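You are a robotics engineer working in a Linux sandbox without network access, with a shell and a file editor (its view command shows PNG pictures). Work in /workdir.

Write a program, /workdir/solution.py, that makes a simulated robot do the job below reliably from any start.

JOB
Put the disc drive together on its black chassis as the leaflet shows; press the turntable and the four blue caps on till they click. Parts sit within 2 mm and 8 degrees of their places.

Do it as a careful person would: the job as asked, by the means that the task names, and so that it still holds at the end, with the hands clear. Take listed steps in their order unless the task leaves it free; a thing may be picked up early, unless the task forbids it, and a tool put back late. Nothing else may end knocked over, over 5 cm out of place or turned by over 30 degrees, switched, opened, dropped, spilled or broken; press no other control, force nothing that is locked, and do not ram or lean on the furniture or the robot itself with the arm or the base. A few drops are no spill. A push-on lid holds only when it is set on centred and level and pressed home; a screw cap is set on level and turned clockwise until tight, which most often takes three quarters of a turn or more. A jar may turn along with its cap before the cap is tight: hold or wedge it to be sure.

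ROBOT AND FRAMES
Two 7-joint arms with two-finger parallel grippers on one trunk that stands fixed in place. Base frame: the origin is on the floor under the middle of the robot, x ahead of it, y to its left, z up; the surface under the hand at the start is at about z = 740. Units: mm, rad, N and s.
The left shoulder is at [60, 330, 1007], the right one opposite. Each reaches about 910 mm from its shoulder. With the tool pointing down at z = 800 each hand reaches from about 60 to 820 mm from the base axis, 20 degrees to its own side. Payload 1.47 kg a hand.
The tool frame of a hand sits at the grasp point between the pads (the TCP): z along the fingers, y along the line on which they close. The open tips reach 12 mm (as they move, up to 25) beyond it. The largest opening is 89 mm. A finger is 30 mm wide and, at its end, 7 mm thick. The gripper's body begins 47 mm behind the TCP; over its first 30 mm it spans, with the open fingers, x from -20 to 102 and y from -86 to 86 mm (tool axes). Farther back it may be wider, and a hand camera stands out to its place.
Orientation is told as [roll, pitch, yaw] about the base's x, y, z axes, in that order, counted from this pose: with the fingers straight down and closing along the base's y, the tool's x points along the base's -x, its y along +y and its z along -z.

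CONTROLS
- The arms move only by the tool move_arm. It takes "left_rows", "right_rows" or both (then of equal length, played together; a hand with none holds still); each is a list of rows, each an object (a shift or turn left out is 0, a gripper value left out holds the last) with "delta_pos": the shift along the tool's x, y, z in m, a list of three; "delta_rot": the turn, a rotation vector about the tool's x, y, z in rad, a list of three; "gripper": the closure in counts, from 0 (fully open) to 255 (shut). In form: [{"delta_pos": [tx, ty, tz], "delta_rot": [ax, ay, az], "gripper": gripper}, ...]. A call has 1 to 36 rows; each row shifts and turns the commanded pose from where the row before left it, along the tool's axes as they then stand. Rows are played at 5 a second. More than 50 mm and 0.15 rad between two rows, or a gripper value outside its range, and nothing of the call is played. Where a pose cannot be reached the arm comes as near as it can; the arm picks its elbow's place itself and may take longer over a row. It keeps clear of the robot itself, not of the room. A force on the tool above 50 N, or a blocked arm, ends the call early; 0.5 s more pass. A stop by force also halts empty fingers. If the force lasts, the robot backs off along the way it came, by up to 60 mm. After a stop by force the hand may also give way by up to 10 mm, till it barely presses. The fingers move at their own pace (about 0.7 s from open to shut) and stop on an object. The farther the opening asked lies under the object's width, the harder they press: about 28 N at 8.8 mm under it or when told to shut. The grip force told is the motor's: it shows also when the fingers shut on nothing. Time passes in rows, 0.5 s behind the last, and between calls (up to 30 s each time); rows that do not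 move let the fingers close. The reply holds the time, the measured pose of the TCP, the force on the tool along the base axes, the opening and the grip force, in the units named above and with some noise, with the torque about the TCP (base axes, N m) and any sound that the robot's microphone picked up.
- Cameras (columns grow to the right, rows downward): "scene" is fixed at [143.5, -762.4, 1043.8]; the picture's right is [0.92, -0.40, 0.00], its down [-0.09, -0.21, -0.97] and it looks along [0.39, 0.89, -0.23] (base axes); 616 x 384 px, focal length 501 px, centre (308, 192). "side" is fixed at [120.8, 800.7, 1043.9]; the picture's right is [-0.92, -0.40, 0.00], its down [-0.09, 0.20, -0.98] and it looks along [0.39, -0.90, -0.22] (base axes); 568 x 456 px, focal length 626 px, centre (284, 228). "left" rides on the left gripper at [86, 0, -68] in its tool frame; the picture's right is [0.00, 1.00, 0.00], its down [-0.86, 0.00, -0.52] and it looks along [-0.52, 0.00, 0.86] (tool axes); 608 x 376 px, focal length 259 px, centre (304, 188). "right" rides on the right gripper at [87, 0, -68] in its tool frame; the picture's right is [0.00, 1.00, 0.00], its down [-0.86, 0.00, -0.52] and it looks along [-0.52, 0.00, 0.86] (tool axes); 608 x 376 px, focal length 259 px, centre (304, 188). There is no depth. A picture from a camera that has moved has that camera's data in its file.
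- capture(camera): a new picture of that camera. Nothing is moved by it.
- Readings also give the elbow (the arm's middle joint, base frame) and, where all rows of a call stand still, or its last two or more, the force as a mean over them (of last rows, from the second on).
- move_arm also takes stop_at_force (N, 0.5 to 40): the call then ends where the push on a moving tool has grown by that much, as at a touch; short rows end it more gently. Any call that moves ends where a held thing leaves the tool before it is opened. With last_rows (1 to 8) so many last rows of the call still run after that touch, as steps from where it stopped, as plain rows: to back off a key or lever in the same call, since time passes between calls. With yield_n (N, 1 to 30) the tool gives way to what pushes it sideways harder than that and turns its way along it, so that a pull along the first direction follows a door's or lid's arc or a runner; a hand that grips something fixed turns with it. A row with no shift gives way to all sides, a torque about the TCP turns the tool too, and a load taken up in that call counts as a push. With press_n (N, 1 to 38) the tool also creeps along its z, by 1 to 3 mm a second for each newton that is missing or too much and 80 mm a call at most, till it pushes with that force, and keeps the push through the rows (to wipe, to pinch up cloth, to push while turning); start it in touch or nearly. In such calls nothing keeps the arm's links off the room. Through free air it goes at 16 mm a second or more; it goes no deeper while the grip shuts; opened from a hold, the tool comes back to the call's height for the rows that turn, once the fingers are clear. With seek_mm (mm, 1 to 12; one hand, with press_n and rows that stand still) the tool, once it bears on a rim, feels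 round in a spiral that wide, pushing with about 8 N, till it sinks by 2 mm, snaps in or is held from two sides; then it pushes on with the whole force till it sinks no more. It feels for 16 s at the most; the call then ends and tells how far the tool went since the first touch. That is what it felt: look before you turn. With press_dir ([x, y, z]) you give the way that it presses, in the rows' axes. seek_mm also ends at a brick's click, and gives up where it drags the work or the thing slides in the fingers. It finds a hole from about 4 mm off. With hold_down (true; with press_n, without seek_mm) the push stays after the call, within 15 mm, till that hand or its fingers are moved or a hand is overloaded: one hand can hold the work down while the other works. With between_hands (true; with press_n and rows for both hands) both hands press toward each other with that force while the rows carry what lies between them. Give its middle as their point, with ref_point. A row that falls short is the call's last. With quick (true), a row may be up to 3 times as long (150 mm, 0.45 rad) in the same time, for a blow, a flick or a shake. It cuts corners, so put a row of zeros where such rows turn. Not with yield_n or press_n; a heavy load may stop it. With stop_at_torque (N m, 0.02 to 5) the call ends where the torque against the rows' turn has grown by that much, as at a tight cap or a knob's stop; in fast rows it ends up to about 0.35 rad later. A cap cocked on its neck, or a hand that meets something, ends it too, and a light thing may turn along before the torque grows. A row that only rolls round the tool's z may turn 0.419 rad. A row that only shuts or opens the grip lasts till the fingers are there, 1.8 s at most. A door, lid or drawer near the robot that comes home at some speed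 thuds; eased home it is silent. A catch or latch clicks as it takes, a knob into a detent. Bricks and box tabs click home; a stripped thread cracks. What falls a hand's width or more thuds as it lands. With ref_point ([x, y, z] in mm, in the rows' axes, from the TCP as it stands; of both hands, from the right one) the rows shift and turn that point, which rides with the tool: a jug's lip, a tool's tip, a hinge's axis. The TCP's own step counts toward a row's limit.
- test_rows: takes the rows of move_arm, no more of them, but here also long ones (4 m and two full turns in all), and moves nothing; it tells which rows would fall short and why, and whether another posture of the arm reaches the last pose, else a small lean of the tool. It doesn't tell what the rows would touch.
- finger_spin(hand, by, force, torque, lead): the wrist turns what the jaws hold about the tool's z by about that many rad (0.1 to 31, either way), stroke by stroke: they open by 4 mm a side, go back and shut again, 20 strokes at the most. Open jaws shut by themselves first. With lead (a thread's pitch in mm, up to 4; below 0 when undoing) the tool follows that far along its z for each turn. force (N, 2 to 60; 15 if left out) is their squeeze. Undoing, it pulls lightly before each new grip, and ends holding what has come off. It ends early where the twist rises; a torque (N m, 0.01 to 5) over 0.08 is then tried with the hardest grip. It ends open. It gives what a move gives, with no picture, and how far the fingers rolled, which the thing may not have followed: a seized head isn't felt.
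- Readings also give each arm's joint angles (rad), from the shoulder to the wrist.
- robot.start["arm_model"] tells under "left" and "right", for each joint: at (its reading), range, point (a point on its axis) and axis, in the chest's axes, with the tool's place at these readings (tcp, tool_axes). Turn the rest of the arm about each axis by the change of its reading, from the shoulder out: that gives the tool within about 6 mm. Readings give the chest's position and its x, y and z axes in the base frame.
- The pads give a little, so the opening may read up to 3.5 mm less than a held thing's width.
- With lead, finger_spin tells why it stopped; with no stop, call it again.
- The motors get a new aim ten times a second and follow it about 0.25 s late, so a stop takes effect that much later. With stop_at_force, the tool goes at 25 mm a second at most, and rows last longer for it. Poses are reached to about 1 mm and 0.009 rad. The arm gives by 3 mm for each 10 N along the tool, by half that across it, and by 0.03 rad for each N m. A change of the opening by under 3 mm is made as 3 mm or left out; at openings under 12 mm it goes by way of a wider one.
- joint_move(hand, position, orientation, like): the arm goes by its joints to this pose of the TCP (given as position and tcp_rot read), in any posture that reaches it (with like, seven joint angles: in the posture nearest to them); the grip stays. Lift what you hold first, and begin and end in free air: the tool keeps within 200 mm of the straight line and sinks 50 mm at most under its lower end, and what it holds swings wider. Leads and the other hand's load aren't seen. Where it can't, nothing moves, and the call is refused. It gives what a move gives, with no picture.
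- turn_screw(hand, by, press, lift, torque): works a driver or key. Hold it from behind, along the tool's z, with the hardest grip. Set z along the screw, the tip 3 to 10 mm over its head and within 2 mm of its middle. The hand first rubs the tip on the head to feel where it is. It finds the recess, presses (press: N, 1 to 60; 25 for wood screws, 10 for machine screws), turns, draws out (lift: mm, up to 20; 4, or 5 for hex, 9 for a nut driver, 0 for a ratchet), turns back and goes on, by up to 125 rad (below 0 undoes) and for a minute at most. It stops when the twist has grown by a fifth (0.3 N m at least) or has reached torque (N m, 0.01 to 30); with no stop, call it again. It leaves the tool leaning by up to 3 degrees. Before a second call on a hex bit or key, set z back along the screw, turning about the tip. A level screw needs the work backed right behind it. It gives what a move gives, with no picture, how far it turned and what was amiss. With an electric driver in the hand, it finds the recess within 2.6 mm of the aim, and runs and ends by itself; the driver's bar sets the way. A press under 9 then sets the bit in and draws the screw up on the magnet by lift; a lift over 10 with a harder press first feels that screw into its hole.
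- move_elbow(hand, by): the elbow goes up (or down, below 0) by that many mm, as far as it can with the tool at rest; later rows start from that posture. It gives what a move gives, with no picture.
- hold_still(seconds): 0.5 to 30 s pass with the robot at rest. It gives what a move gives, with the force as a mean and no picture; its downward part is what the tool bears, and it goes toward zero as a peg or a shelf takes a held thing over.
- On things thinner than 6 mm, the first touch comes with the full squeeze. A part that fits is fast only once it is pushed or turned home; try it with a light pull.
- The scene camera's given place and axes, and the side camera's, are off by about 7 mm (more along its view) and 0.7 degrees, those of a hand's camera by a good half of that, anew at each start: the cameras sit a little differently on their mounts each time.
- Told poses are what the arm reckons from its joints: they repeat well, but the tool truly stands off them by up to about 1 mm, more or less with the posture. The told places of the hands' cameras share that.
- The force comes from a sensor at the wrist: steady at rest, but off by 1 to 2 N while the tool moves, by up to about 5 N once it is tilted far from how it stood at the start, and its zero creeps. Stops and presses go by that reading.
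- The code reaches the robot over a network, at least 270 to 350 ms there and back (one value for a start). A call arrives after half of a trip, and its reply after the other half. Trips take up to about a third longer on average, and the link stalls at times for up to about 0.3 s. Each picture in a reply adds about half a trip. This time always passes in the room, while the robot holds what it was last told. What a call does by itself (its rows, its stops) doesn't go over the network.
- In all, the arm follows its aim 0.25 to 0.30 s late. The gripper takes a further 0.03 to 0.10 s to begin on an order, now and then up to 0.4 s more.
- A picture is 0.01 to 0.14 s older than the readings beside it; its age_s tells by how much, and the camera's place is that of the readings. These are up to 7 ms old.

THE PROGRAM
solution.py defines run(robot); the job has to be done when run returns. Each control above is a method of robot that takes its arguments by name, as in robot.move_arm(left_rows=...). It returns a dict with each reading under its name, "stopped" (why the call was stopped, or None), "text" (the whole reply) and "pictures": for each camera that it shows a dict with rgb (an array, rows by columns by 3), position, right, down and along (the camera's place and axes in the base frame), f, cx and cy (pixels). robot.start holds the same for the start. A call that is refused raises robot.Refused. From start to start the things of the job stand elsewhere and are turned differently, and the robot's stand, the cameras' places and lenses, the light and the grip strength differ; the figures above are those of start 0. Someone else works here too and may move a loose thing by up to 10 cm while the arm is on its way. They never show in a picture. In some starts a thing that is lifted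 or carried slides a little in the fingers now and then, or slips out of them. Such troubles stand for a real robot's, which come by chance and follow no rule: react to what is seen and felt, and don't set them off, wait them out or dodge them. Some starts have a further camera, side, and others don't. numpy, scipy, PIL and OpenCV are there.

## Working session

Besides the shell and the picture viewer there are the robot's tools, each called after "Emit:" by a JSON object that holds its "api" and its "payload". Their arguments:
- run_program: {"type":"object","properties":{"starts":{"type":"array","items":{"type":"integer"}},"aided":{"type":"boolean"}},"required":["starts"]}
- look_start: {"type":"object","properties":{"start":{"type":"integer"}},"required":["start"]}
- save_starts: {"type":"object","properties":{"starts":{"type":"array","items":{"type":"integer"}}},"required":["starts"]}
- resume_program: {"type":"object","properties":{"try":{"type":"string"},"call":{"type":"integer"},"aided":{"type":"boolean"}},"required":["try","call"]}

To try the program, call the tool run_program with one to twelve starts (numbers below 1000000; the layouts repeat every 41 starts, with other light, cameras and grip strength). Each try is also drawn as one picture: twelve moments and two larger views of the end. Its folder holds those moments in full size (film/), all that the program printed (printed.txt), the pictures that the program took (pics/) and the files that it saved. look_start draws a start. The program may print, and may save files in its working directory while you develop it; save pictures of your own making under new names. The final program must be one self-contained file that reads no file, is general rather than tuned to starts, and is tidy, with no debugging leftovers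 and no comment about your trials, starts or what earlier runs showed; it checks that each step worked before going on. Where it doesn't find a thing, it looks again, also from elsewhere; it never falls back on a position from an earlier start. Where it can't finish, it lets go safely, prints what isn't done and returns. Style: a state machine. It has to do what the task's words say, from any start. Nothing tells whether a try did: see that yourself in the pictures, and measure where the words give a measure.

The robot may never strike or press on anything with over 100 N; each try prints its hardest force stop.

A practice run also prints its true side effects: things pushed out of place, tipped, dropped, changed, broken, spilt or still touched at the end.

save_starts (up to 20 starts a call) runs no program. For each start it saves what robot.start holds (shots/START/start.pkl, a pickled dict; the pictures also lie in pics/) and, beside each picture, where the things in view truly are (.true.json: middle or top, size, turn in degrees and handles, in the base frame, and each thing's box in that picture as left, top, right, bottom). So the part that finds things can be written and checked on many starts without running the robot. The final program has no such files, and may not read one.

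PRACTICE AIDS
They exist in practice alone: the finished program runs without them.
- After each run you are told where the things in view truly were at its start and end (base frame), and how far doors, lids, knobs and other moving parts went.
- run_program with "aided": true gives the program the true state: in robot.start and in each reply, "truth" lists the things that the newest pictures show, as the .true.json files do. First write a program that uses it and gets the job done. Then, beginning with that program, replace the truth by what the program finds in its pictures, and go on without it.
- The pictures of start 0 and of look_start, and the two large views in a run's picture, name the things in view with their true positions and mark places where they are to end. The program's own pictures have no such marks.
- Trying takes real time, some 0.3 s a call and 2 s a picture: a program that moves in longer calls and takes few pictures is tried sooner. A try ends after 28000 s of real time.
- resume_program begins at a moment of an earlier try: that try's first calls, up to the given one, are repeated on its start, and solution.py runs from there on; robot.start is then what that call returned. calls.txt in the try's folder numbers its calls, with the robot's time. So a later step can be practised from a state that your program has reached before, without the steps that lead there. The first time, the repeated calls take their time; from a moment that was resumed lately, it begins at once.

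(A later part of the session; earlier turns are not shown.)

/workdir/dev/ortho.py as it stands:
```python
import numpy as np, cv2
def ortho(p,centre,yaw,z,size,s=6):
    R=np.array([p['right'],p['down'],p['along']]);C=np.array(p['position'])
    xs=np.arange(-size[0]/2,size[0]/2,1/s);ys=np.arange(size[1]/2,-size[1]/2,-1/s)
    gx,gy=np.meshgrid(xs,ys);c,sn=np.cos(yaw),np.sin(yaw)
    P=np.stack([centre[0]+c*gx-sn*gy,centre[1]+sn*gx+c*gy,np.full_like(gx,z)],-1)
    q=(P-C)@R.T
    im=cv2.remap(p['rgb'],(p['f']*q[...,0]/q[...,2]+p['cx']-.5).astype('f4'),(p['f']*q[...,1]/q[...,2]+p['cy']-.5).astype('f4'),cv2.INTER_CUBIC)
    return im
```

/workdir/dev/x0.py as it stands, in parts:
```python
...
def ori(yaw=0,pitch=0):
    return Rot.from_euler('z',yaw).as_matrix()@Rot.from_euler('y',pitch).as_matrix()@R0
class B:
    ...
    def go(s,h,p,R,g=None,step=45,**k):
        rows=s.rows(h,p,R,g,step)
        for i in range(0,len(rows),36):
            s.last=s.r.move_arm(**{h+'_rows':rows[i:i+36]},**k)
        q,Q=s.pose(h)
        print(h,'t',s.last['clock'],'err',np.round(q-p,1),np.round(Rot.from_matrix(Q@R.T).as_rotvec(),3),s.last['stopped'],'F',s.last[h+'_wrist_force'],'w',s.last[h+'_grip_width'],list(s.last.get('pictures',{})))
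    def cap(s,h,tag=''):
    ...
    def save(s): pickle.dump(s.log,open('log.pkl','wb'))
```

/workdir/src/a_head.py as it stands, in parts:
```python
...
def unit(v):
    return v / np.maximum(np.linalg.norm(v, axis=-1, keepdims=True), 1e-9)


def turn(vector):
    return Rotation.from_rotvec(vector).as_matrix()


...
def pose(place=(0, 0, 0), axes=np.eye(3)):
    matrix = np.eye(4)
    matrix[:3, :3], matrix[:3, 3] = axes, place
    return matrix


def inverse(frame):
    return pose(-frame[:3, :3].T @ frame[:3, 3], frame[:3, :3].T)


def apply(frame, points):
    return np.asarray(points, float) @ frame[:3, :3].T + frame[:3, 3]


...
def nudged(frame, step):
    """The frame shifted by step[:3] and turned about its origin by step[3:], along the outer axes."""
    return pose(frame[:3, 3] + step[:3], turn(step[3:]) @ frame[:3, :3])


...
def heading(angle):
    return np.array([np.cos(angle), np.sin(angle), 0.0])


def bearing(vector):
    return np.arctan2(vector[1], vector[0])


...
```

View /tmp/a.png

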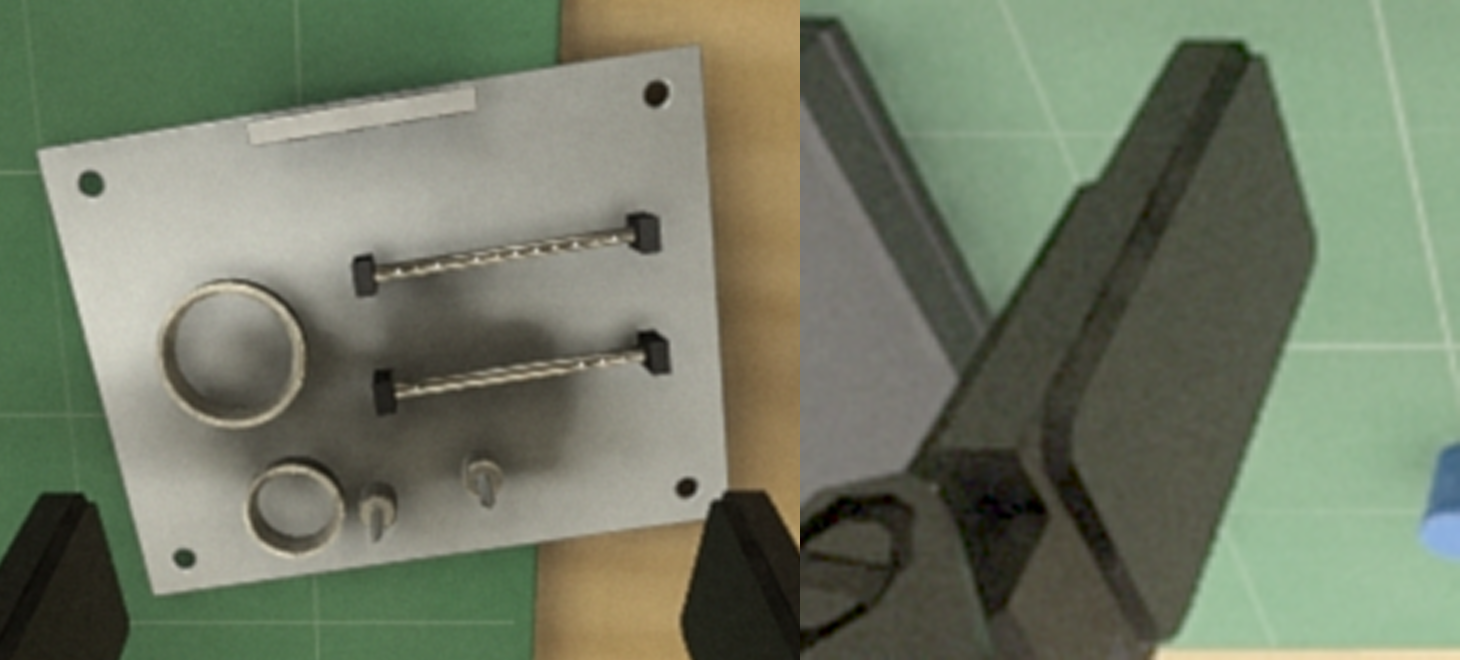

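```bash
cd /workdir; cat > src/b_shapes.py <<'E'
# ---------------------------------------------------------------- shapes

SPACING = 1.6
SKIN = 0.12


def along_line(start, end):
    """Evenly spread points on a line, and its direction at each."""
    start, end = np.array(start, float), np.array(end, float)
    count = int(np.clip(np.linalg.norm(end - start) / SPACING, 1, 40))
    share = (np.arange(count)[:, None] + 0.5) / count
    return start + share * (end - start), np.tile(unit(end - start), (count, 1))


def joined(pieces):
    return tuple(np.concatenate(column) for column in zip(*pieces))


def slab(start, ray, low, high):
    """Where rays enter and leave the space between two bounds, as shares of their length."""
    ray = np.where(np.abs(ray) < 1e-9, 1e-9, ray)
    a, b = (low - start) / ray, (high - start) / ray
    return np.minimum(a, b), np.maximum(a, b)


class Cylinder:
    """An upright cylinder; one of no height is a disc painted on a face."""

    def __init__(self, radius, bottom, top, paint=None, at=(0, 0)):
        self.radius, self.bottom, self.top, self.paint = radius, bottom, top, paint
        self.at = np.array([*at, 0.0])

    def ring(self, radius, height, count=None):
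        count = count or int(np.clip(2 * np.pi * radius / SPACING * 1.5, 12, 48))
        angles = np.arange(count) * 2 * np.pi / count
        outward = np.stack([np.cos(angles), np.sin(angles), 0 * angles], 1)
        return self.at + radius * outward + Z * height, np.cross(Z, outward)

    def edges(self, eye):
        pieces = [self.ring(self.radius, self.top)]
        if self.top > self.bottom:
            pieces.append(self.ring(self.radius, self.bottom))
            offset = (eye - self.at)[:2]
            if np.linalg.norm(offset) > 1.3 * self.radius:
                spread = np.arccos(self.radius / np.linalg.norm(offset))
                for side in (-1, 1):
                    foot = self.at + self.radius * heading(bearing(offset) + side * spread)
                    pieces.append(along_line(foot + Z * self.bottom, foot + Z * self.top))
        return joined(pieces)

    def entry(self, eye, points):
        """The share of the way from the eye to each point at which the solid begins (inf: missed)."""
        start, ray = eye - self.at, points - eye
        first, last = slab(start[2], ray[:, 2], self.bottom + SKIN, self.top - SKIN)
        a = np.maximum((ray[:, :2] ** 2).sum(1), 1e-9)
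        b = ray[:, :2] @ start[:2]
        square = b * b - a * (start[:2] @ start[:2] - (self.radius - SKIN) ** 2)
        root = np.sqrt(np.maximum(square, 0))
        first, last = np.maximum(first, (-b - root) / a), np.minimum(last, (-b + root) / a)
        return np.where((square > 0) & (first < last) & (last > 0), first, np.inf)

    def bounds(self):
        span = np.array([self.radius, self.radius, 0])
        return self.at - span + Z * self.bottom, self.at + span + Z * self.top


class Box:
    def __init__(self, length, width, bottom, top, paint=None, at=(0, 0)):
        self.low = np.array([at[0] - length / 2, at[1] - width / 2, bottom], float)
        self.high = np.array([at[0] + length / 2, at[1] + width / 2, top], float)
        self.bottom, self.top, self.paint = bottom, top, paint
        corners = np.array(list(itertools.product(*zip(self.low, self.high))))
        self.lines = joined([along_line(corners[i], corners[i | bit])
                             for bit in (1, 2, 4) for i in range(8) if not i & bit])

    def edges(self, eye):
        return self.lines

    def entry(self, eye, points):
        first, last = slab(eye, points - eye, self.low + SKIN, self.high - SKIN)
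        first, last = first.max(1), last.min(1)
        return np.where((first < last) & (last > 0), first, np.inf)

    def bounds(self):
        return self.low, self.high


class Shape:
    """A thing built of cylinders and boxes, in its own frame."""

    def __init__(self, *pieces):
        self.pieces = pieces
        self.solids = [piece for piece in pieces if piece.top > piece.bottom]
        lows, highs = zip(*(piece.bounds() for piece in pieces))
        self.low, self.high = np.min(lows, 0), np.max(highs, 0)

    def hides(self, eye, points):
        hidden = np.zeros(len(points), bool)
        for solid in self.solids:
            hidden |= solid.entry(eye, points) < 1
        return hidden

    def edges(self, eye):
        """The points of the edges and outlines that the eye sees, and their directions."""
        points, directions = joined([piece.edges(eye) for piece in self.pieces])
        seen = ~self.hides(eye, points)
        return points[seen], directions[seen]

E
cat > dev/meas.py <<'E'
"""offline: parametric multi-view edge fit for measuring models"""
import sys,pickle,numpy as np,cv2
exec(open('/workdir/src/a_head.py').read()); exec(open('/workdir/src/b_shapes.py').read())
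def camT(p):
    R=np.array([p['right'],p['down'],p['along']]).T; u,_,v=np.linalg.svd(R); return pose(p['position'],u@v)
def proj(T,p,P):
    q=(P-T[:3,3])@T[:3,:3]; return p['f']*q[:,:2]/q[:,2:]+[p['cx']-.5,p['cy']-.5]
def fmask(p):
    if 'm' not in p:
        d=(cv2.GaussianBlur(p['rgb'],(0,0),1).max(2)<55).astype('u1'); d[:232]=0
        m=np.zeros_like(d)
        for poly in ([(168,232),(200,232),(220,290),(190,376),(10,376),(60,340)],[(405,232),(440,232),(590,376),(420,376),(385,290)]): cv2.fillPoly(m,[np.array(poly)],1)
        p['m']=m; p['f32']=cv2.GaussianBlur(p['rgb'].astype('f4'),(0,0),0.5)
    return p['m']
def peaks(p,uv,n,k):
    s=np.arange(-k-1,k+1.01,.25); t=np.stack([-n[:,1],n[:,0]],1); acc=0
    for o in(-1,0,1):
        q=(uv+o*t)[:,None]+s[None,:,None]*n[:,None]
        acc=acc+cv2.remap(p['f32'],q[...,0].astype('f4'),q[...,1].astype('f4'),cv2.INTER_CUBIC)/3
    g=np.linalg.norm(acc[:,4:]-acc[:,:-4],axis=2); s=s[2:-2]
    pk=np.zeros_like(g,bool); pk[:,1:-1]=(g[:,1:-1]>g[:,:-2])&(g[:,1:-1]>=g[:,2:])
    sc=pk*g/(g+15)*np.exp(-.5*(s/(k*.6))**2); i=sc.argmax(1).clip(1,len(s)-2); r=np.arange(len(i))
    a,b,c=g[r,i-1],g[r,i],g[r,i+1]
    return s[i]+.25*np.clip(.5*(a-c)/np.minimum(a-2*b+c,-1e-6),-1,1), sc.max(1)>0.12, b
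def solve(par,sig,scene,ks=(6,4,3,2,1.5,1.5,1.2,1.2),out=None,crop=None,scale=3,cols=3):
    """scene(par)-> list of (pic,camT,shape,frame,usemask)"""
    names=[n for n in par if sig.get(n,0)>0]; p0=dict(par); par=dict(par)
    global SPACING
    for k in ks:
        base=scene(par); rows=[];res=[];wts=[]; info=[]
        def allpts(item):
            p,T,sh,F,um=item; eye=apply(inverse(F),T[:3,3]); return [pc.edges(eye) for pc in sh.pieces],eye
        for it in base:
            p,T,sh,F,um=it; m=fmask(p); pcs,eye=allpts(it); P,D=joined(pcs)
            uv=proj(T,p,apply(F,P)); t=proj(T,p,apply(F,P+.1*D))-uv; n=unit(np.stack([-t[:,1],t[:,0]],1))
            ok=~sh.hides(eye,P)&(uv>3).all(1)&(uv<[604,372]).all(1)&(np.linalg.norm(t,axis=1)>.04)
            if um: ok&=m[uv[:,1].clip(0,375).astype(int),uv[:,0].clip(0,607).astype(int)]==0
            r,good,g=peaks(p,uv,n,k); ok&=good
            info.append((uv,n,ok)); res.append(r[ok]); wts.append((g/(g+15))[ok])
        J=[]
        for nm in names:
            col=None
            for sg in(1,-1):
                q=dict(par); e=sg*min(sig[nm],1)*1e-4; q[nm]+=e; col=[]
                for it,(uv,n,ok) in zip(scene(q),info):
                    P,_=joined(allpts(it)[0])
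                    if len(P)!=len(uv): col=None;break
                    col.append(((proj(it[1],it[0],apply(it[3],P))-uv)*n).sum(1)[ok]/e)
                if col is not None: break
            J.append(np.concatenate(col))
        J=np.array(J).T; r=np.concatenate(res); w0=np.concatenate(wts); S=np.array([sig[n] for n in names]); d0=np.array([p0[n]-par[n] for n in names]); d=np.zeros(len(names))
        for _ in range(8):
            w=w0/(1+((r-J@d)/(k*.3))**2)/0.6**2
            H=(J*w[:,None]).T@J+np.diag(1/S**2); d=np.linalg.solve(H,(J*w[:,None]).T@r+d0/S**2)
        for n,x in zip(names,d): par[n]+=x
    print('n',len(r),'mad',np.median(np.abs(r-J@d)).round(3))
    if out:
        ims=[];seen={}
        for p,T,sh,F,um in scene(par):
            im=seen.setdefault(id(p),[cv2.resize(p['rgb'],None,fx=scale,fy=scale,interpolation=cv2.INTER_CUBIC),None])
            P,_=sh.edges(apply(inverse(F),T[:3,3])); uv=(proj(T,p,apply(F,P))+.5)*scale
            for u in uv: cv2.circle(im[0],tuple(np.int32(u)),1,(255,0,255),-1) if np.abs(u).max()<1e4 else 0
            if im[1] is None: im[1]=np.median(uv,0)
        for im,c in seen.values():
            w,h=crop; im=cv2.copyMakeBorder(im,h,h,w,w,0); x,y=np.int32(c.clip(0,[608*scale,376*scale]))+[w//2,h//2]; ims.append(im[y:y+h,x:x+w])
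        while len(ims)%cols: ims.append(ims[0]*0)
        cv2.imwrite(out,np.vstack([np.hstack(ims[i:i+cols]) for i in range(0,len(ims),cols)])[...,::-1])
    return par
def six(par,n): return np.array([par.get(n+str(i),0.) for i in range(6)])
def add6(par,sig,n,s,r,v=(0,)*6):
    for i in range(6): par.setdefault(n+str(i),float(v[i])); sig[n+str(i)]=(s if i<3 else r)
def local(T,d): return T@pose(d[:3],turn(d[3:]))
def load(run,tag): return [r['pictures'][h] for t,h,r in pickle.load(open(f'/workdir/runs/{run}/log.pkl','rb')) if t==tag]
def show(par,skip=lambda n:n[-1].isdigit() and n[0] in 'v'): print(' '.join(f'{n}={v:.4f}' if abs(v)<.05 else f'{n}={v:.2f}' for n,v in par.items() if not skip(n)))
E
cat > dev/m1.py <<'E'
from meas import *
D=load('005_start0','deck'); C=load('005_start0','chassis')
par={};sig={}
add6(par,sig,'cam',4,.01); add6(par,sig,'dk',1,.002,(475,320,748,0,0,np.radians(99))); sig['dk5']=.02; sig['dk2']=.3
add6(par,sig,'ch',.5,.002,(581,0,748,0,0,-np.pi/2)); sig['ch2']=.3
def fr(p,n): s=six(p,n); return pose(s[:3],turn(s[3:]*[1,1,0])@turn(Z*s[5]))
def scene(p):
    dk=Shape(Box(128,98,0,2)); ch=Shape(Box(156,126,0,10))
    return [(v,local(camT(v),six(p,'cam')),dk,fr(p,'dk'),1) for v in D]+[(v,local(camT(v),six(p,'cam')),ch,fr(p,'ch'),1) for v in C]
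par=solve(par,sig,scene,ks=(14,10,8,6,4,3,2)); show(par)
pickle.dump(par,open('/tmp/p1.pkl','wb'))
from ortho import ortho
def fix(v):
    T=local(camT(v),six(par,'cam')); return dict(v,position=T[:3,3],right=T[:3,0],down=T[:3,1],along=T[:3,2])
def grid(im,size,s=6):
    im=im.copy()
    for x in range(-int(size[0]/2)//10*10,int(size[0]/2),10):
        for y in range(-int(size[1]/2)//10*10,int(size[1]/2),10): cv2.circle(im,(int((x+size[0]/2)*s),int((size[1]/2-y)*s)),3 if x==0 or y==0 else 1,(255,0,0),-1)
    return im
a=grid(ortho(fix(D[1]),six(par,'dk'),par['dk5'],750,(140,140)),(140,140)); b=grid(ortho(fix(C[4]),six(par,'ch'),par['ch5'],751,(170,140)),(170,140))
cv2.imwrite('/tmp/a.png',np.hstack([a,b])[...,::-1])
E
cd dev; python3 m1.py
```

```text
n 2115 mad 0.331
cam0=0.73 cam1=-2.18 cam2=-9.82 cam3=0.0047 cam4=0.0034 cam5=0.0046 dk0=476.39 dk1=319.90 dk2=749.06 dk3=-0.0030 dk4=-0.0020 dk5=1.72 ch0=581.77 ch1=-0.59 ch2=747.95 ch3=-0.0110 ch4=0.0029 ch5=-1.57
```

View /tmp/a.png

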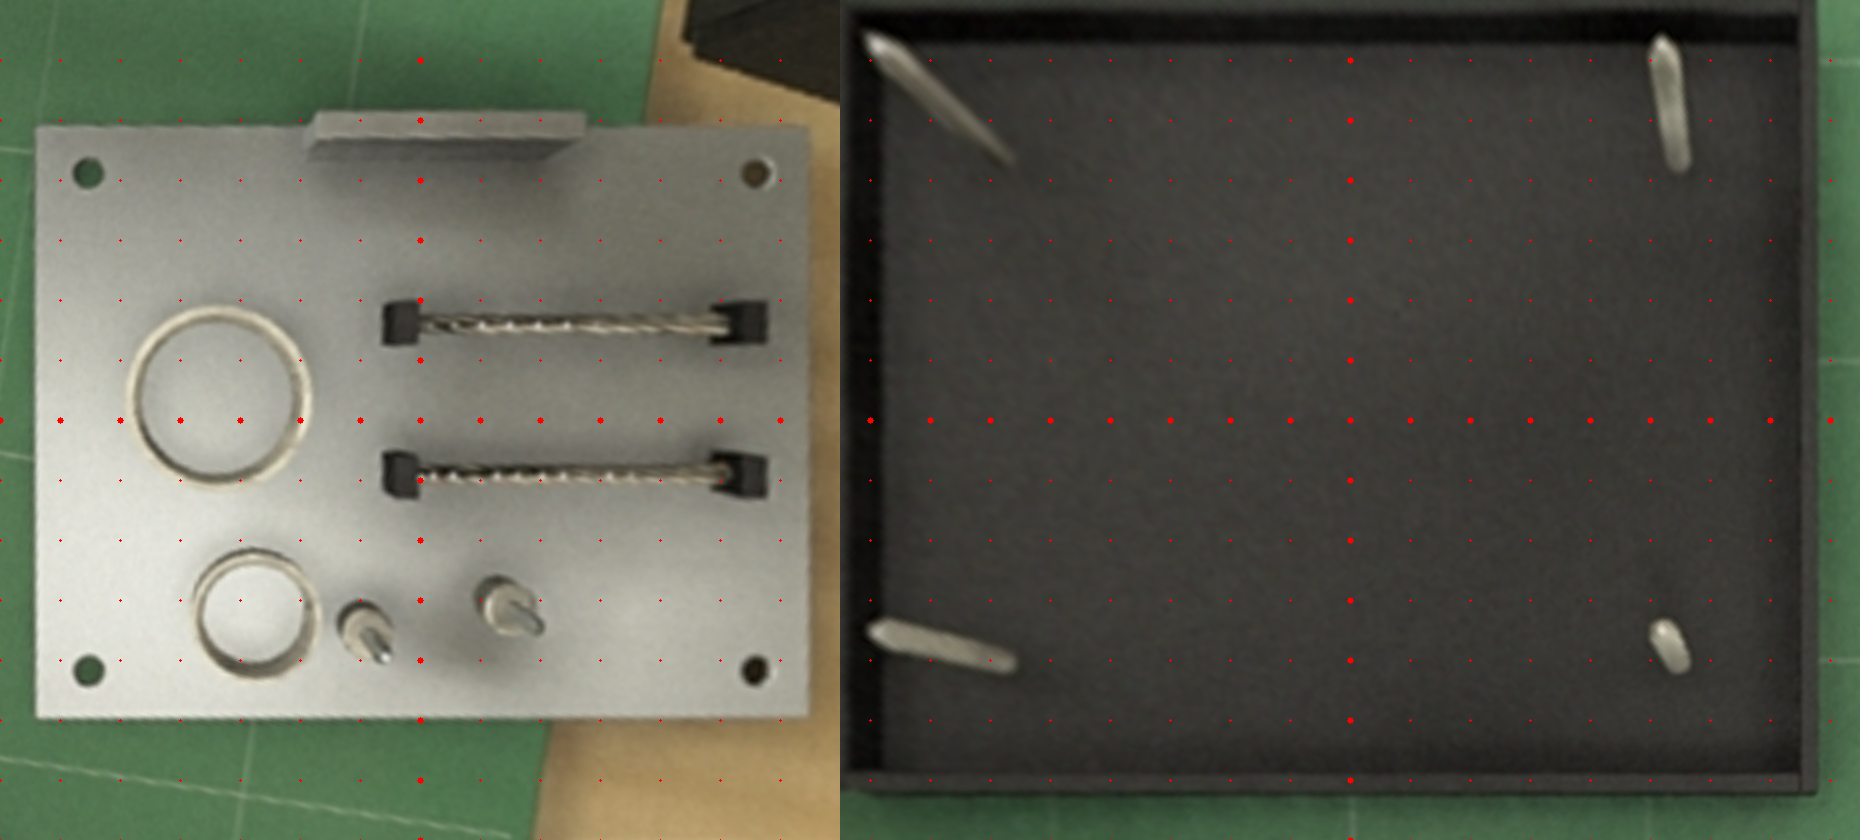

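```bash
cd /workdir/dev; python3 - <<'E'
import re
s=open('meas.py').read()
s=s.replace("q=(P-T[:3,3])@T[:3,:3]; return p['f']*q[:,:2]/q[:,2:]+[p['cx']-.5,p['cy']-.5]","q=(P-T[:3,3])@T[:3,:3]; x=q[:,:2]/q[:,2:]; return p['f']*(1+T[3,0]+T[3,1]*(x*x).sum(1,keepdims=True))*x+[p['cx']-.5,p['cy']-.5]")
s+='''
def fr(p,n): s=six(p,n); return pose(s[:3],turn(s[3:]*[1,1,0])@turn(Z*s[5]))
def cam(v,p,i=None,n='cam'):
    T=local(camT(v),six(p,n))
    if i is not None: T=nudged(T,six(p,f'v{i}_'))
    T[3,0]=p.get('df',0);T[3,1]=p.get('k1',0); return T
'''
open('meas.py','w').write(s)
E
cat > m2.py <<'E'
from meas import *
from types import SimpleNamespace as NS
D=load('005_start0','deck')+load('004_start0','deck'); C=load('005_start0','chassis')+load('004_start0','chassis')
par=pickle.load(open('/tmp/p1.pkl','rb'));sig={}
add6(par,sig,'cam',4,.01); add6(par,sig,'dk',1,.002); add6(par,sig,'ch',1,.002); sig['dk5']=.02
par.update(ch3=0,ch4=0,dk3=0,dk4=0,dk2=748,ch2=748)
g=dict(t=1.5,hx=55,hy=41,hr=2.5,tabl=40,tabw=4,taby=45,tabh=20,sx=-33,sy=4,sr=14,sri=12.5,sh=7,fx=-27,fy=-31,fr=9.7,fri=8.2,fh=7,ax=-10,ay=-33.5,bx=12.5,by=-30,br=3.5,bh=8,pr=1.3,ph=18,r1x=-3,r2x=52,r1y=16,r2y=-8,bl=4,bw=7,bhh=9,rimh=10,wall=3,floor=3,px=55,py=41,por=2,poh=26,L=156,W=126)
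par.update(g); sig.update({k:1 for k in g}); par.update(df=0,k1=0); sig.update(df=.01,k1=.01)
for i in range(len(D+C)): add6(par,sig,f'v{i}_',.3,.001)
def deck(p):
    p=NS(**p)
    return Shape(Box(128,98,0,p.t),*[Cylinder(p.hr,p.t,p.t,at=(a*p.hx,b*p.hy)) for a in(-1,1) for b in(-1,1)],Box(p.tabl,p.tabw,p.t,p.tabh,at=(0,p.taby)),
      Cylinder(p.sr,p.t,p.sh,at=(p.sx,p.sy)),Cylinder(p.sri,p.sh,p.sh,at=(p.sx,p.sy)),Cylinder(p.fr,p.t,p.fh,at=(p.fx,p.fy)),Cylinder(p.fri,p.fh,p.fh,at=(p.fx,p.fy)),
      *[c for at in((p.ax,p.ay),(p.bx,p.by)) for c in(Cylinder(p.br,p.t,p.bh,at=at),Cylinder(p.pr,p.bh,p.ph,at=at))],
      *[Box(p.bl,p.bw,p.t,p.bhh,at=(x,y)) for x in(p.r1x,p.r2x) for y in(p.r1y,p.r2y)])
def chassis(p):
    p=NS(**p)
    return Shape(Box(p.L,p.W,0,p.floor),*[Box(p.L,p.wall,p.floor,p.rimh,at=(0,s*(p.W-p.wall)/2)) for s in(-1,1)],*[Box(p.wall,p.W,p.floor,p.rimh,at=(s*(p.L-p.wall)/2,0)) for s in(-1,1)],*[Cylinder(p.por,p.floor,p.poh,at=(a*p.px,b*p.py)) for a in(-1,1) for b in(-1,1)])
def scene(p):
    dk=deck(p);ch=chassis(p)
    return [(v,cam(v,p,i),dk if i<len(D) else ch,fr(p,'dk' if i<len(D) else 'ch'),1) for i,v in enumerate(D+C)]
if __name__=='__main__':
    par=solve(par,sig,scene,ks=(4,3,3,2,2,1.5,1.5,1.2)); show(par)
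    print(np.round([six(par,f'v{i}_')*[1,1,1,1e3,1e3,1e3] for i in range(len(D+C))],1).std(0))
    pickle.dump(par,open('/tmp/p2.pkl','wb'))
    solve(par,{'df':1e-6},lambda p:[scene(p)[i] for i in (7,9,11,15)],ks=(1,),out='/tmp/a.png',crop=(950,560),cols=2)
E
time python3 m2.py
```

```text
n 11811 mad 0.18
cam0=1.09 cam1=-2.75 cam2=-7.35 cam3=0.0046 cam4=0.0015 cam5=0.0035 dk0=476.38 dk1=319.89 dk2=749.38 dk3=-0.0011 dk4=-0.0010 dk5=1.72 ch0=582.43 ch1=-0.27 ch2=748.40 ch3=-0.0001 ch4=0.0003 ch5=-1.57 t=0.0139 hx=55.00 hy=41.00 hr=2.50 tabl=39.78 tabw=3.88 taby=45.13 tabh=15.61 sx=-33.38 sy=4.62 sr=14.19 sri=14.18 sh=5.53 fx=-27.57 fy=-30.76 fr=9.98 fri=9.98 fh=5.19 ax=-10.45 ay=-33.10 bx=12.10 by=-29.07 br=4.02 bh=7.47 pr=1.40 ph=16.57 r1x=-4.89 r2x=49.20 r1y=16.00 r2y=-8.03 bl=3.69 bw=6.58 bhh=9.45 rimh=10.61 wall=2.95 floor=3.93 px=55.01 py=40.99 por=2.02 poh=24.65 L=155.59 W=125.70 df=-0.0018 k1=-0.0090
[0.16381678 0.13169567 0.21758619 0.33888604 0.27436005 0.49481689]
n 2913 mad 0.187
real	0m28.386s
user	0m29.151s
sys	0m0.419s
```

View /tmp/a.png

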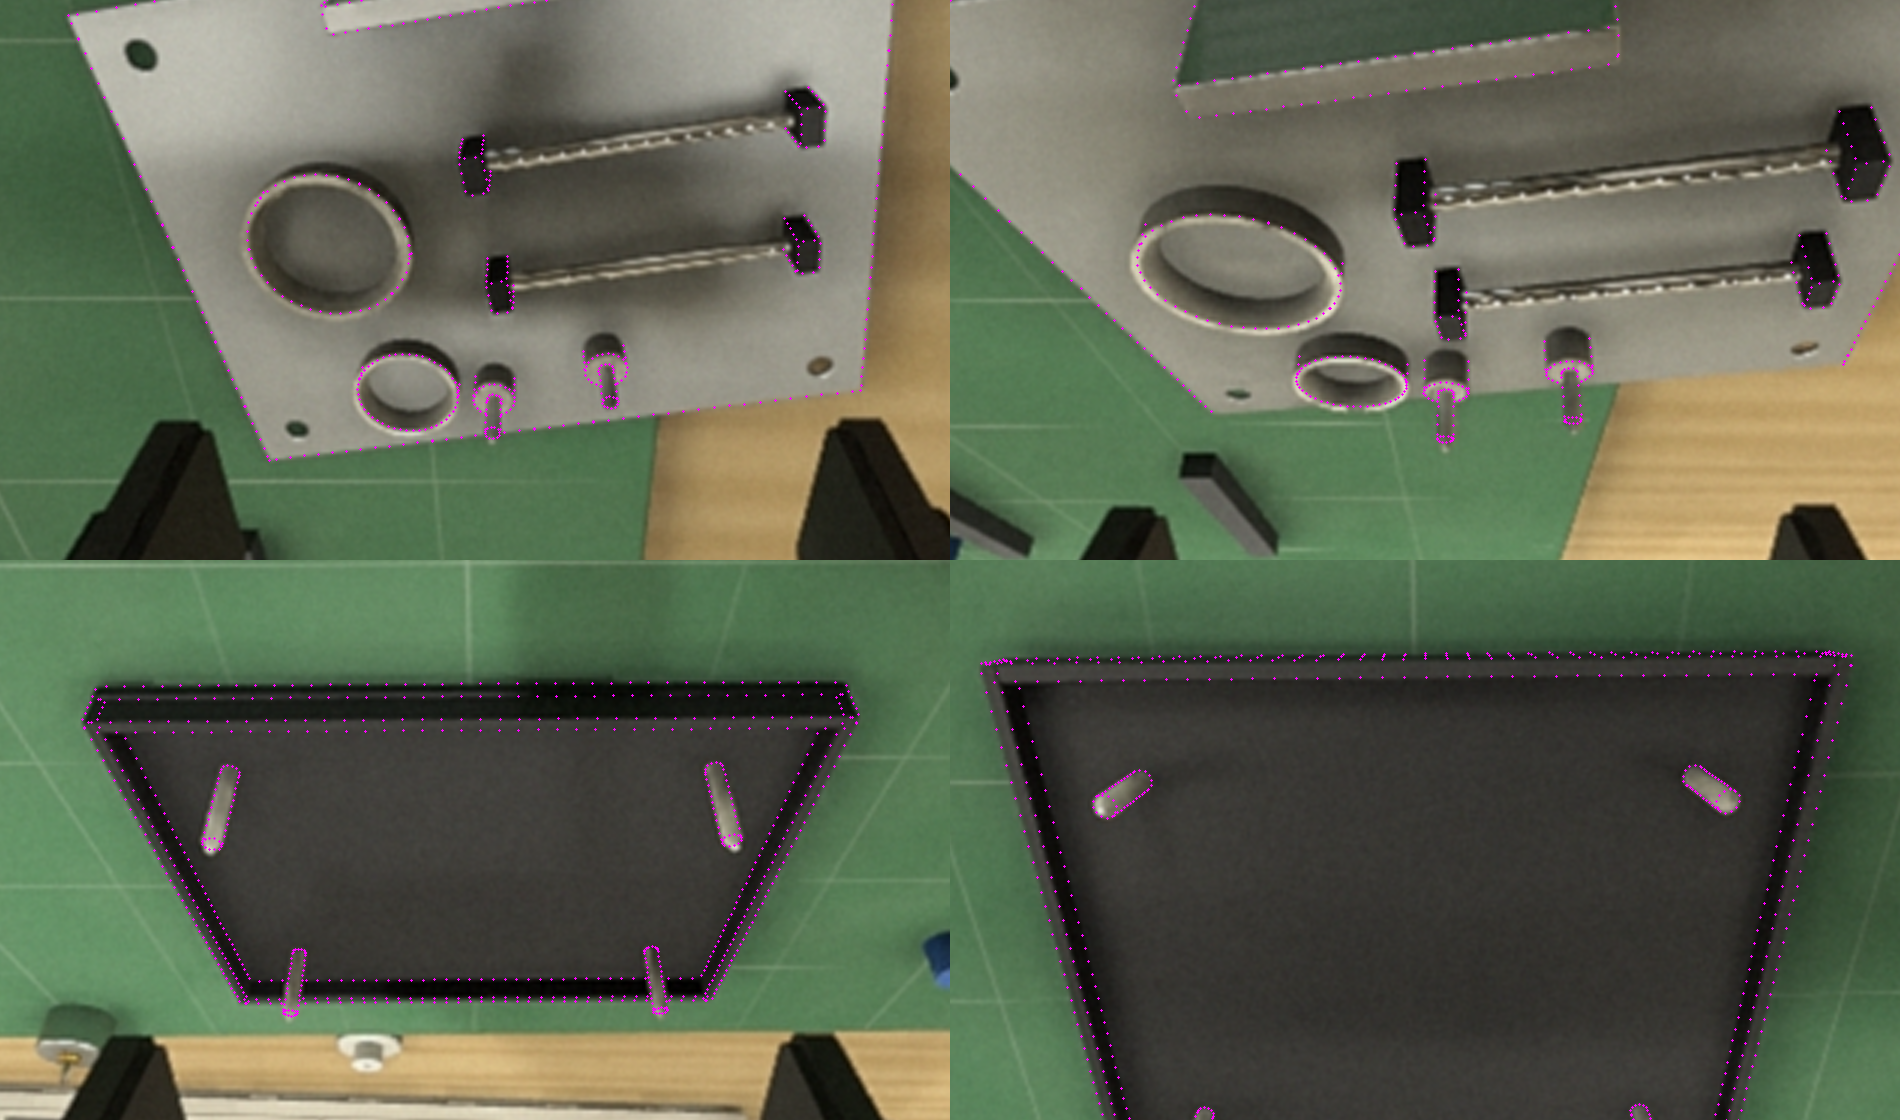

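```bash
cd /workdir/dev; cat > m3.py <<'E'
from m2 import *
import m2
p2=pickle.load(open('/tmp/p2.pkl','rb'))
for k in p2:
    if k[:3]=='cam' or k[:2] in('dk','ch') or k[0]=='v' or k in('ax','ay','bx','by','r1x','r2x','br','rimh','poh','floor'): par[k]=p2[k]
par['dk2']-=1.5; par.update(t=1.5,tabh=17.1,sh=7,fh=7,bh=9,ph=18,bhh=11,sr=14.2,sri=12.5,fr=9.9,fri=8.2,sx=-33,sy=4,fx=-27.3,fy=-31); sig['t']=0
def deck(p):
    p=NS(**p)
    return Shape(Box(128,98,p.t-.3,p.t),*[Cylinder(p.hr,p.t,p.t,at=(a*p.hx,b*p.hy)) for a in(-1,1) for b in(-1,1)],Box(p.tabl,p.tabw,p.t,p.tabh,at=(0,p.taby)),
      Cylinder(p.sr,p.t,p.sh,at=(p.sx,p.sy)),Cylinder(p.sri,p.sh,p.sh,at=(p.sx,p.sy)),Cylinder(p.fr,p.t,p.fh,at=(p.fx,p.fy)),Cylinder(p.fri,p.fh,p.fh,at=(p.fx,p.fy)),
      *[c for at in((p.ax,p.ay),(p.bx,p.by)) for c in(Cylinder(p.br,p.t,p.bh,at=at),Cylinder(p.pr,p.bh,p.ph,at=at))],
      *[Box(p.bl,p.bw,p.t,p.bhh,at=(x,y)) for x in(p.r1x,p.r2x) for y in(p.r1y,p.r2y)])
m2.deck=deck
par=solve(par,sig,scene,ks=(1.5,1.2,1.2,1,1,1)); show(par)
pickle.dump(par,open('/tmp/p3.pkl','wb'))
solve(par,{'df':1e-6},lambda p:[scene(p)[i] for i in (7,9)],ks=(1,),out='/tmp/a.png',crop=(950,560),cols=2)
# straightness of long board edges
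for run,tag,i,row in(('004_start0','damper',0,84),('004_start0','gear',0,178)):
    v=load(run,tag)[0]; im=v['rgb'].astype(float); g=im[...,0]-im[...,1]; g=cv2.GaussianBlur(g,(9,1),0); xs=np.arange(10,600,10); ys=[]
    for x in xs:
        d=np.abs(np.diff(g[row-8:row+8,x])); d=np.maximum(d-d.max()*.3,0); ys.append(row-8+(d*np.arange(15)).sum()/d.sum())
    ys=np.array(ys); print(tag,np.round(ys-np.polyval(np.polyfit(xs,ys,1),xs),1)[::4])
E
python3 m3.py
```

```text
n 12795 mad 0.203
cam0=1.06 cam1=-2.68 cam2=-7.19 cam3=0.0049 cam4=0.0016 cam5=0.0030 dk0=476.41 dk1=319.90 dk2=748.10 dk3=-0.0011 dk4=-0.0014 dk5=1.73 ch0=582.44 ch1=-0.28 ch2=748.44 ch3=-0.0002 ch4=0.0003 ch5=-1.57 t=1.50 hx=55.17 hy=41.16 hr=2.37 tabl=39.82 tabw=3.85 taby=45.09 tabh=16.89 sx=-33.19 sy=3.89 sr=14.12 sri=12.80 sh=7.20 fx=-27.63 fy=-30.85 fr=9.95 fri=8.82 fh=6.54 ax=-10.49 ay=-33.27 bx=12.10 by=-29.21 br=3.92 bh=8.80 pr=1.40 ph=17.67 r1x=-4.94 r2x=49.25 r1y=15.97 r2y=-8.10 bl=3.64 bw=6.54 bhh=10.77 rimh=10.65 wall=2.95 floor=3.95 px=55.05 py=41.01 por=2.03 poh=24.54 L=155.68 W=125.78 df=-0.0034 k1=-0.0098
n 1702 mad 0.229
damper [ 0.1  0.1 -0.1  0.  -0.1 -0.   0.1 -0.1 -0.  -0.2 -0.1 -0.  -0.   0.1
  0. ]
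gear [-0.2 -0.2 -1.3 -0.2 -0.1 -0.1 -0.1 -0.   0.3 -0.1 -0.1 -0.1  0.   0.
  0.1]
```

View /tmp/a.png

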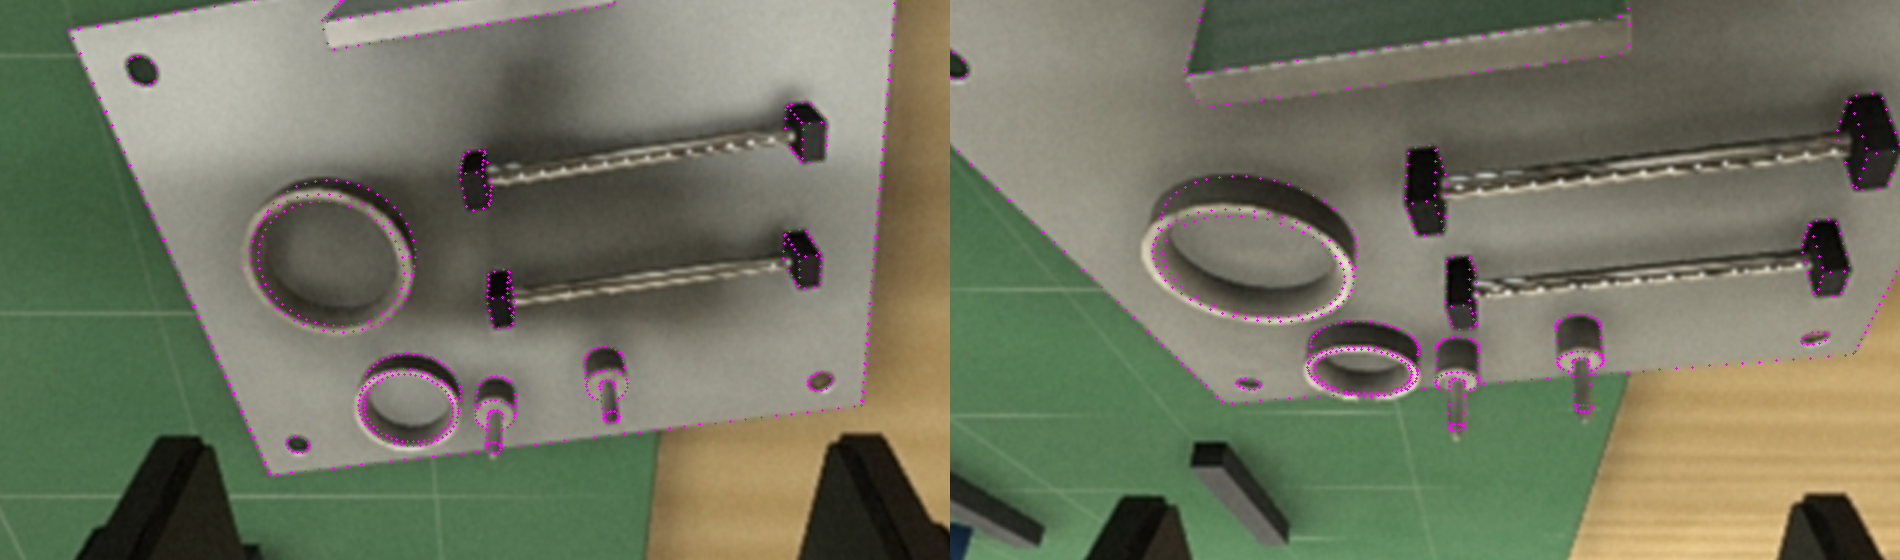

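```bash
cd /workdir/dev; sed -i "s|p\['f32'\]=cv2.GaussianBlur(p\['rgb'\].astype('f4'),(0,0),0.5)|p['f32']=cv2.GaussianBlur(255*(p['rgb'].astype('f4')/255)**GAM,(0,0),0.5)|; s|^def camT|import os; GAM=float(os.environ.get('GAM',1))\ndef camT|" meas.py
sed -i "s|    g=np.linalg.norm(acc\[:,4:\]-acc\[:,:-4\],axis=2); s=s\[2:-2\]|    g=np.linalg.norm(acc[:,4:]-acc[:,:-4],axis=2)/(GAM*(np.maximum(acc[:,len(s)//2-4:len(s)//2+5].mean((1,2)),3)/255)**(1-1/GAM))[:,None]; s=s[2:-2]|" meas.py
python3 - <<'E'
s=open('m3.py').read()
s=s[:s.index('# straight')].replace("sh=7,fh=7,","sh=7.5,fh=7.5,df=0,k1=0,").replace("sig['t']=0","sig['t']=sig['df']=sig['k1']=0").replace("fy=-31)","fy=-31,fr2=0)").replace("'/tmp/p3.pkl'","f'/tmp/p3_{GAM}.pkl'").replace("'/tmp/a.png'","f'/tmp/a{GAM}.png'")
open('m3.py','w').write(s)
E
(GAM=1 python3 m3.py > /tmp/o1 &  GAM=2.2 python3 m3.py >/tmp/o2; wait); cat /tmp/o1 /tmp/o2
```

```text
n 12803 mad 0.206
cam0=1.13 cam1=-2.68 cam2=-7.92 cam3=0.0049 cam4=0.0012 cam5=0.0029 dk0=476.40 dk1=319.90 dk2=748.04 dk3=-0.0013 dk4=-0.0016 dk5=1.73 ch0=582.46 ch1=-0.29 ch2=748.37 ch3=-0.0004 ch4=0.0001 ch5=-1.57 t=1.50 hx=55.17 hy=41.16 hr=2.37 tabl=39.85 tabw=3.87 taby=45.13 tabh=16.91 sx=-33.23 sy=3.84 sr=14.11 sri=12.79 sh=7.31 fx=-27.53 fy=-30.92 fr=9.92 fri=8.85 fh=6.73 ax=-10.51 ay=-33.28 bx=12.10 by=-29.23 br=3.93 bh=8.84 pr=1.40 ph=17.75 r1x=-4.95 r2x=49.28 r1y=15.97 r2y=-8.10 bl=3.64 bw=6.55 bhh=10.84 rimh=10.63 wall=2.92 floor=3.92 px=55.04 py=41.00 por=2.02 poh=24.63 L=155.54 W=125.69 df=0.0000 k1=0.0000 fr2=0.0000
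n 1689 mad 0.226
n 12840 mad 0.198
cam0=1.15 cam1=-2.73 cam2=-8.09 cam3=0.0047 cam4=0.0010 cam5=0.0030 dk0=476.42 dk1=319.91 dk2=748.02 dk3=-0.0009 dk4=-0.0013 dk5=1.73 ch0=582.44 ch1=-0.29 ch2=748.09 ch3=-0.0006 ch4=0.0000 ch5=-1.57 t=1.50 hx=55.24 hy=41.22 hr=2.55 tabl=40.01 tabw=3.82 taby=45.20 tabh=16.92 sx=-33.31 sy=3.93 sr=14.16 sri=12.87 sh=7.33 fx=-27.66 fy=-30.90 fr=9.96 fri=8.98 fh=6.91 ax=-10.51 ay=-33.32 bx=12.12 by=-29.28 br=3.93 bh=8.85 pr=1.45 ph=17.85 r1x=-4.97 r2x=49.34 r1y=16.02 r2y=-8.11 bl=3.83 bw=6.81 bhh=10.94 rimh=11.12 wall=2.81 floor=3.82 px=55.09 py=41.03 por=1.89 poh=24.81 L=155.64 W=125.75 df=0.0000 k1=0.0000 fr2=0.0000
n 1716 mad 0.217
```

```bash
cd /workdir
cat dev/x0.py > solution.py; cat >> solution.py <<'E'
def run(robot):
    b=B(robot); T=time.time(); P=print
    import builtins,io,contextlib
    def cap(h,tag):
        b.last=robot.hold_still(seconds=0.5); r=b.cap(h,tag); r['pictures'][h]['reading']={k:v for k,v in b.last.items() if k not in('truth','pictures')}
    def view(h,tgt,yaw,pitch,d,tag,g=None):
        R=ori(yaw,pitch); c=np.array([86,0,-68.]); al=np.array([-.52,0,.855])
        b.go(h,np.array(tgt)-R@(c+al*d),R,g); cap(h,tag)
    t=[t for t in robot.start['truth'] if 'board' in t['name']][0]; c=np.array(t['centre'])+[40,0,8]
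    with contextlib.redirect_stdout(io.StringIO()):
      for h,s,o in(('left',1,'right'),('right',-1,'left')):
        b.go(o,[400,-s*400,1000],ori(0))
        for yaw,pitch,d in [(0,0.2,190),(0,-0.3,200),(1.5,0.1,190),(1.5,-0.3,210),(2.9,0.2,190),(2.9,-0.2,210),(1.5,0.3,190)]:
            view(h,c,s*yaw,pitch,d,'chassis')
        b.go(h,c+[-60,s*150,100],ori(0,0.4))
        for g in (0,128,200):
            b.go(h,c+[-110,s*150,100],ori(0,0.5),g); cap(h,'fingers')
        b.go(h,c+[0,0,60],ori(0),200); b.go(h,c+[0,0,30],ori(0),200); b.go(h,c+[0,0,15],ori(0),200,stop_at_force=3); cap(h,'touch')
        b.go(h,c+[0,0,100],ori(0),0)
    b.save(); print('time',time.time()-T)
E
```

```text
(no output)
```

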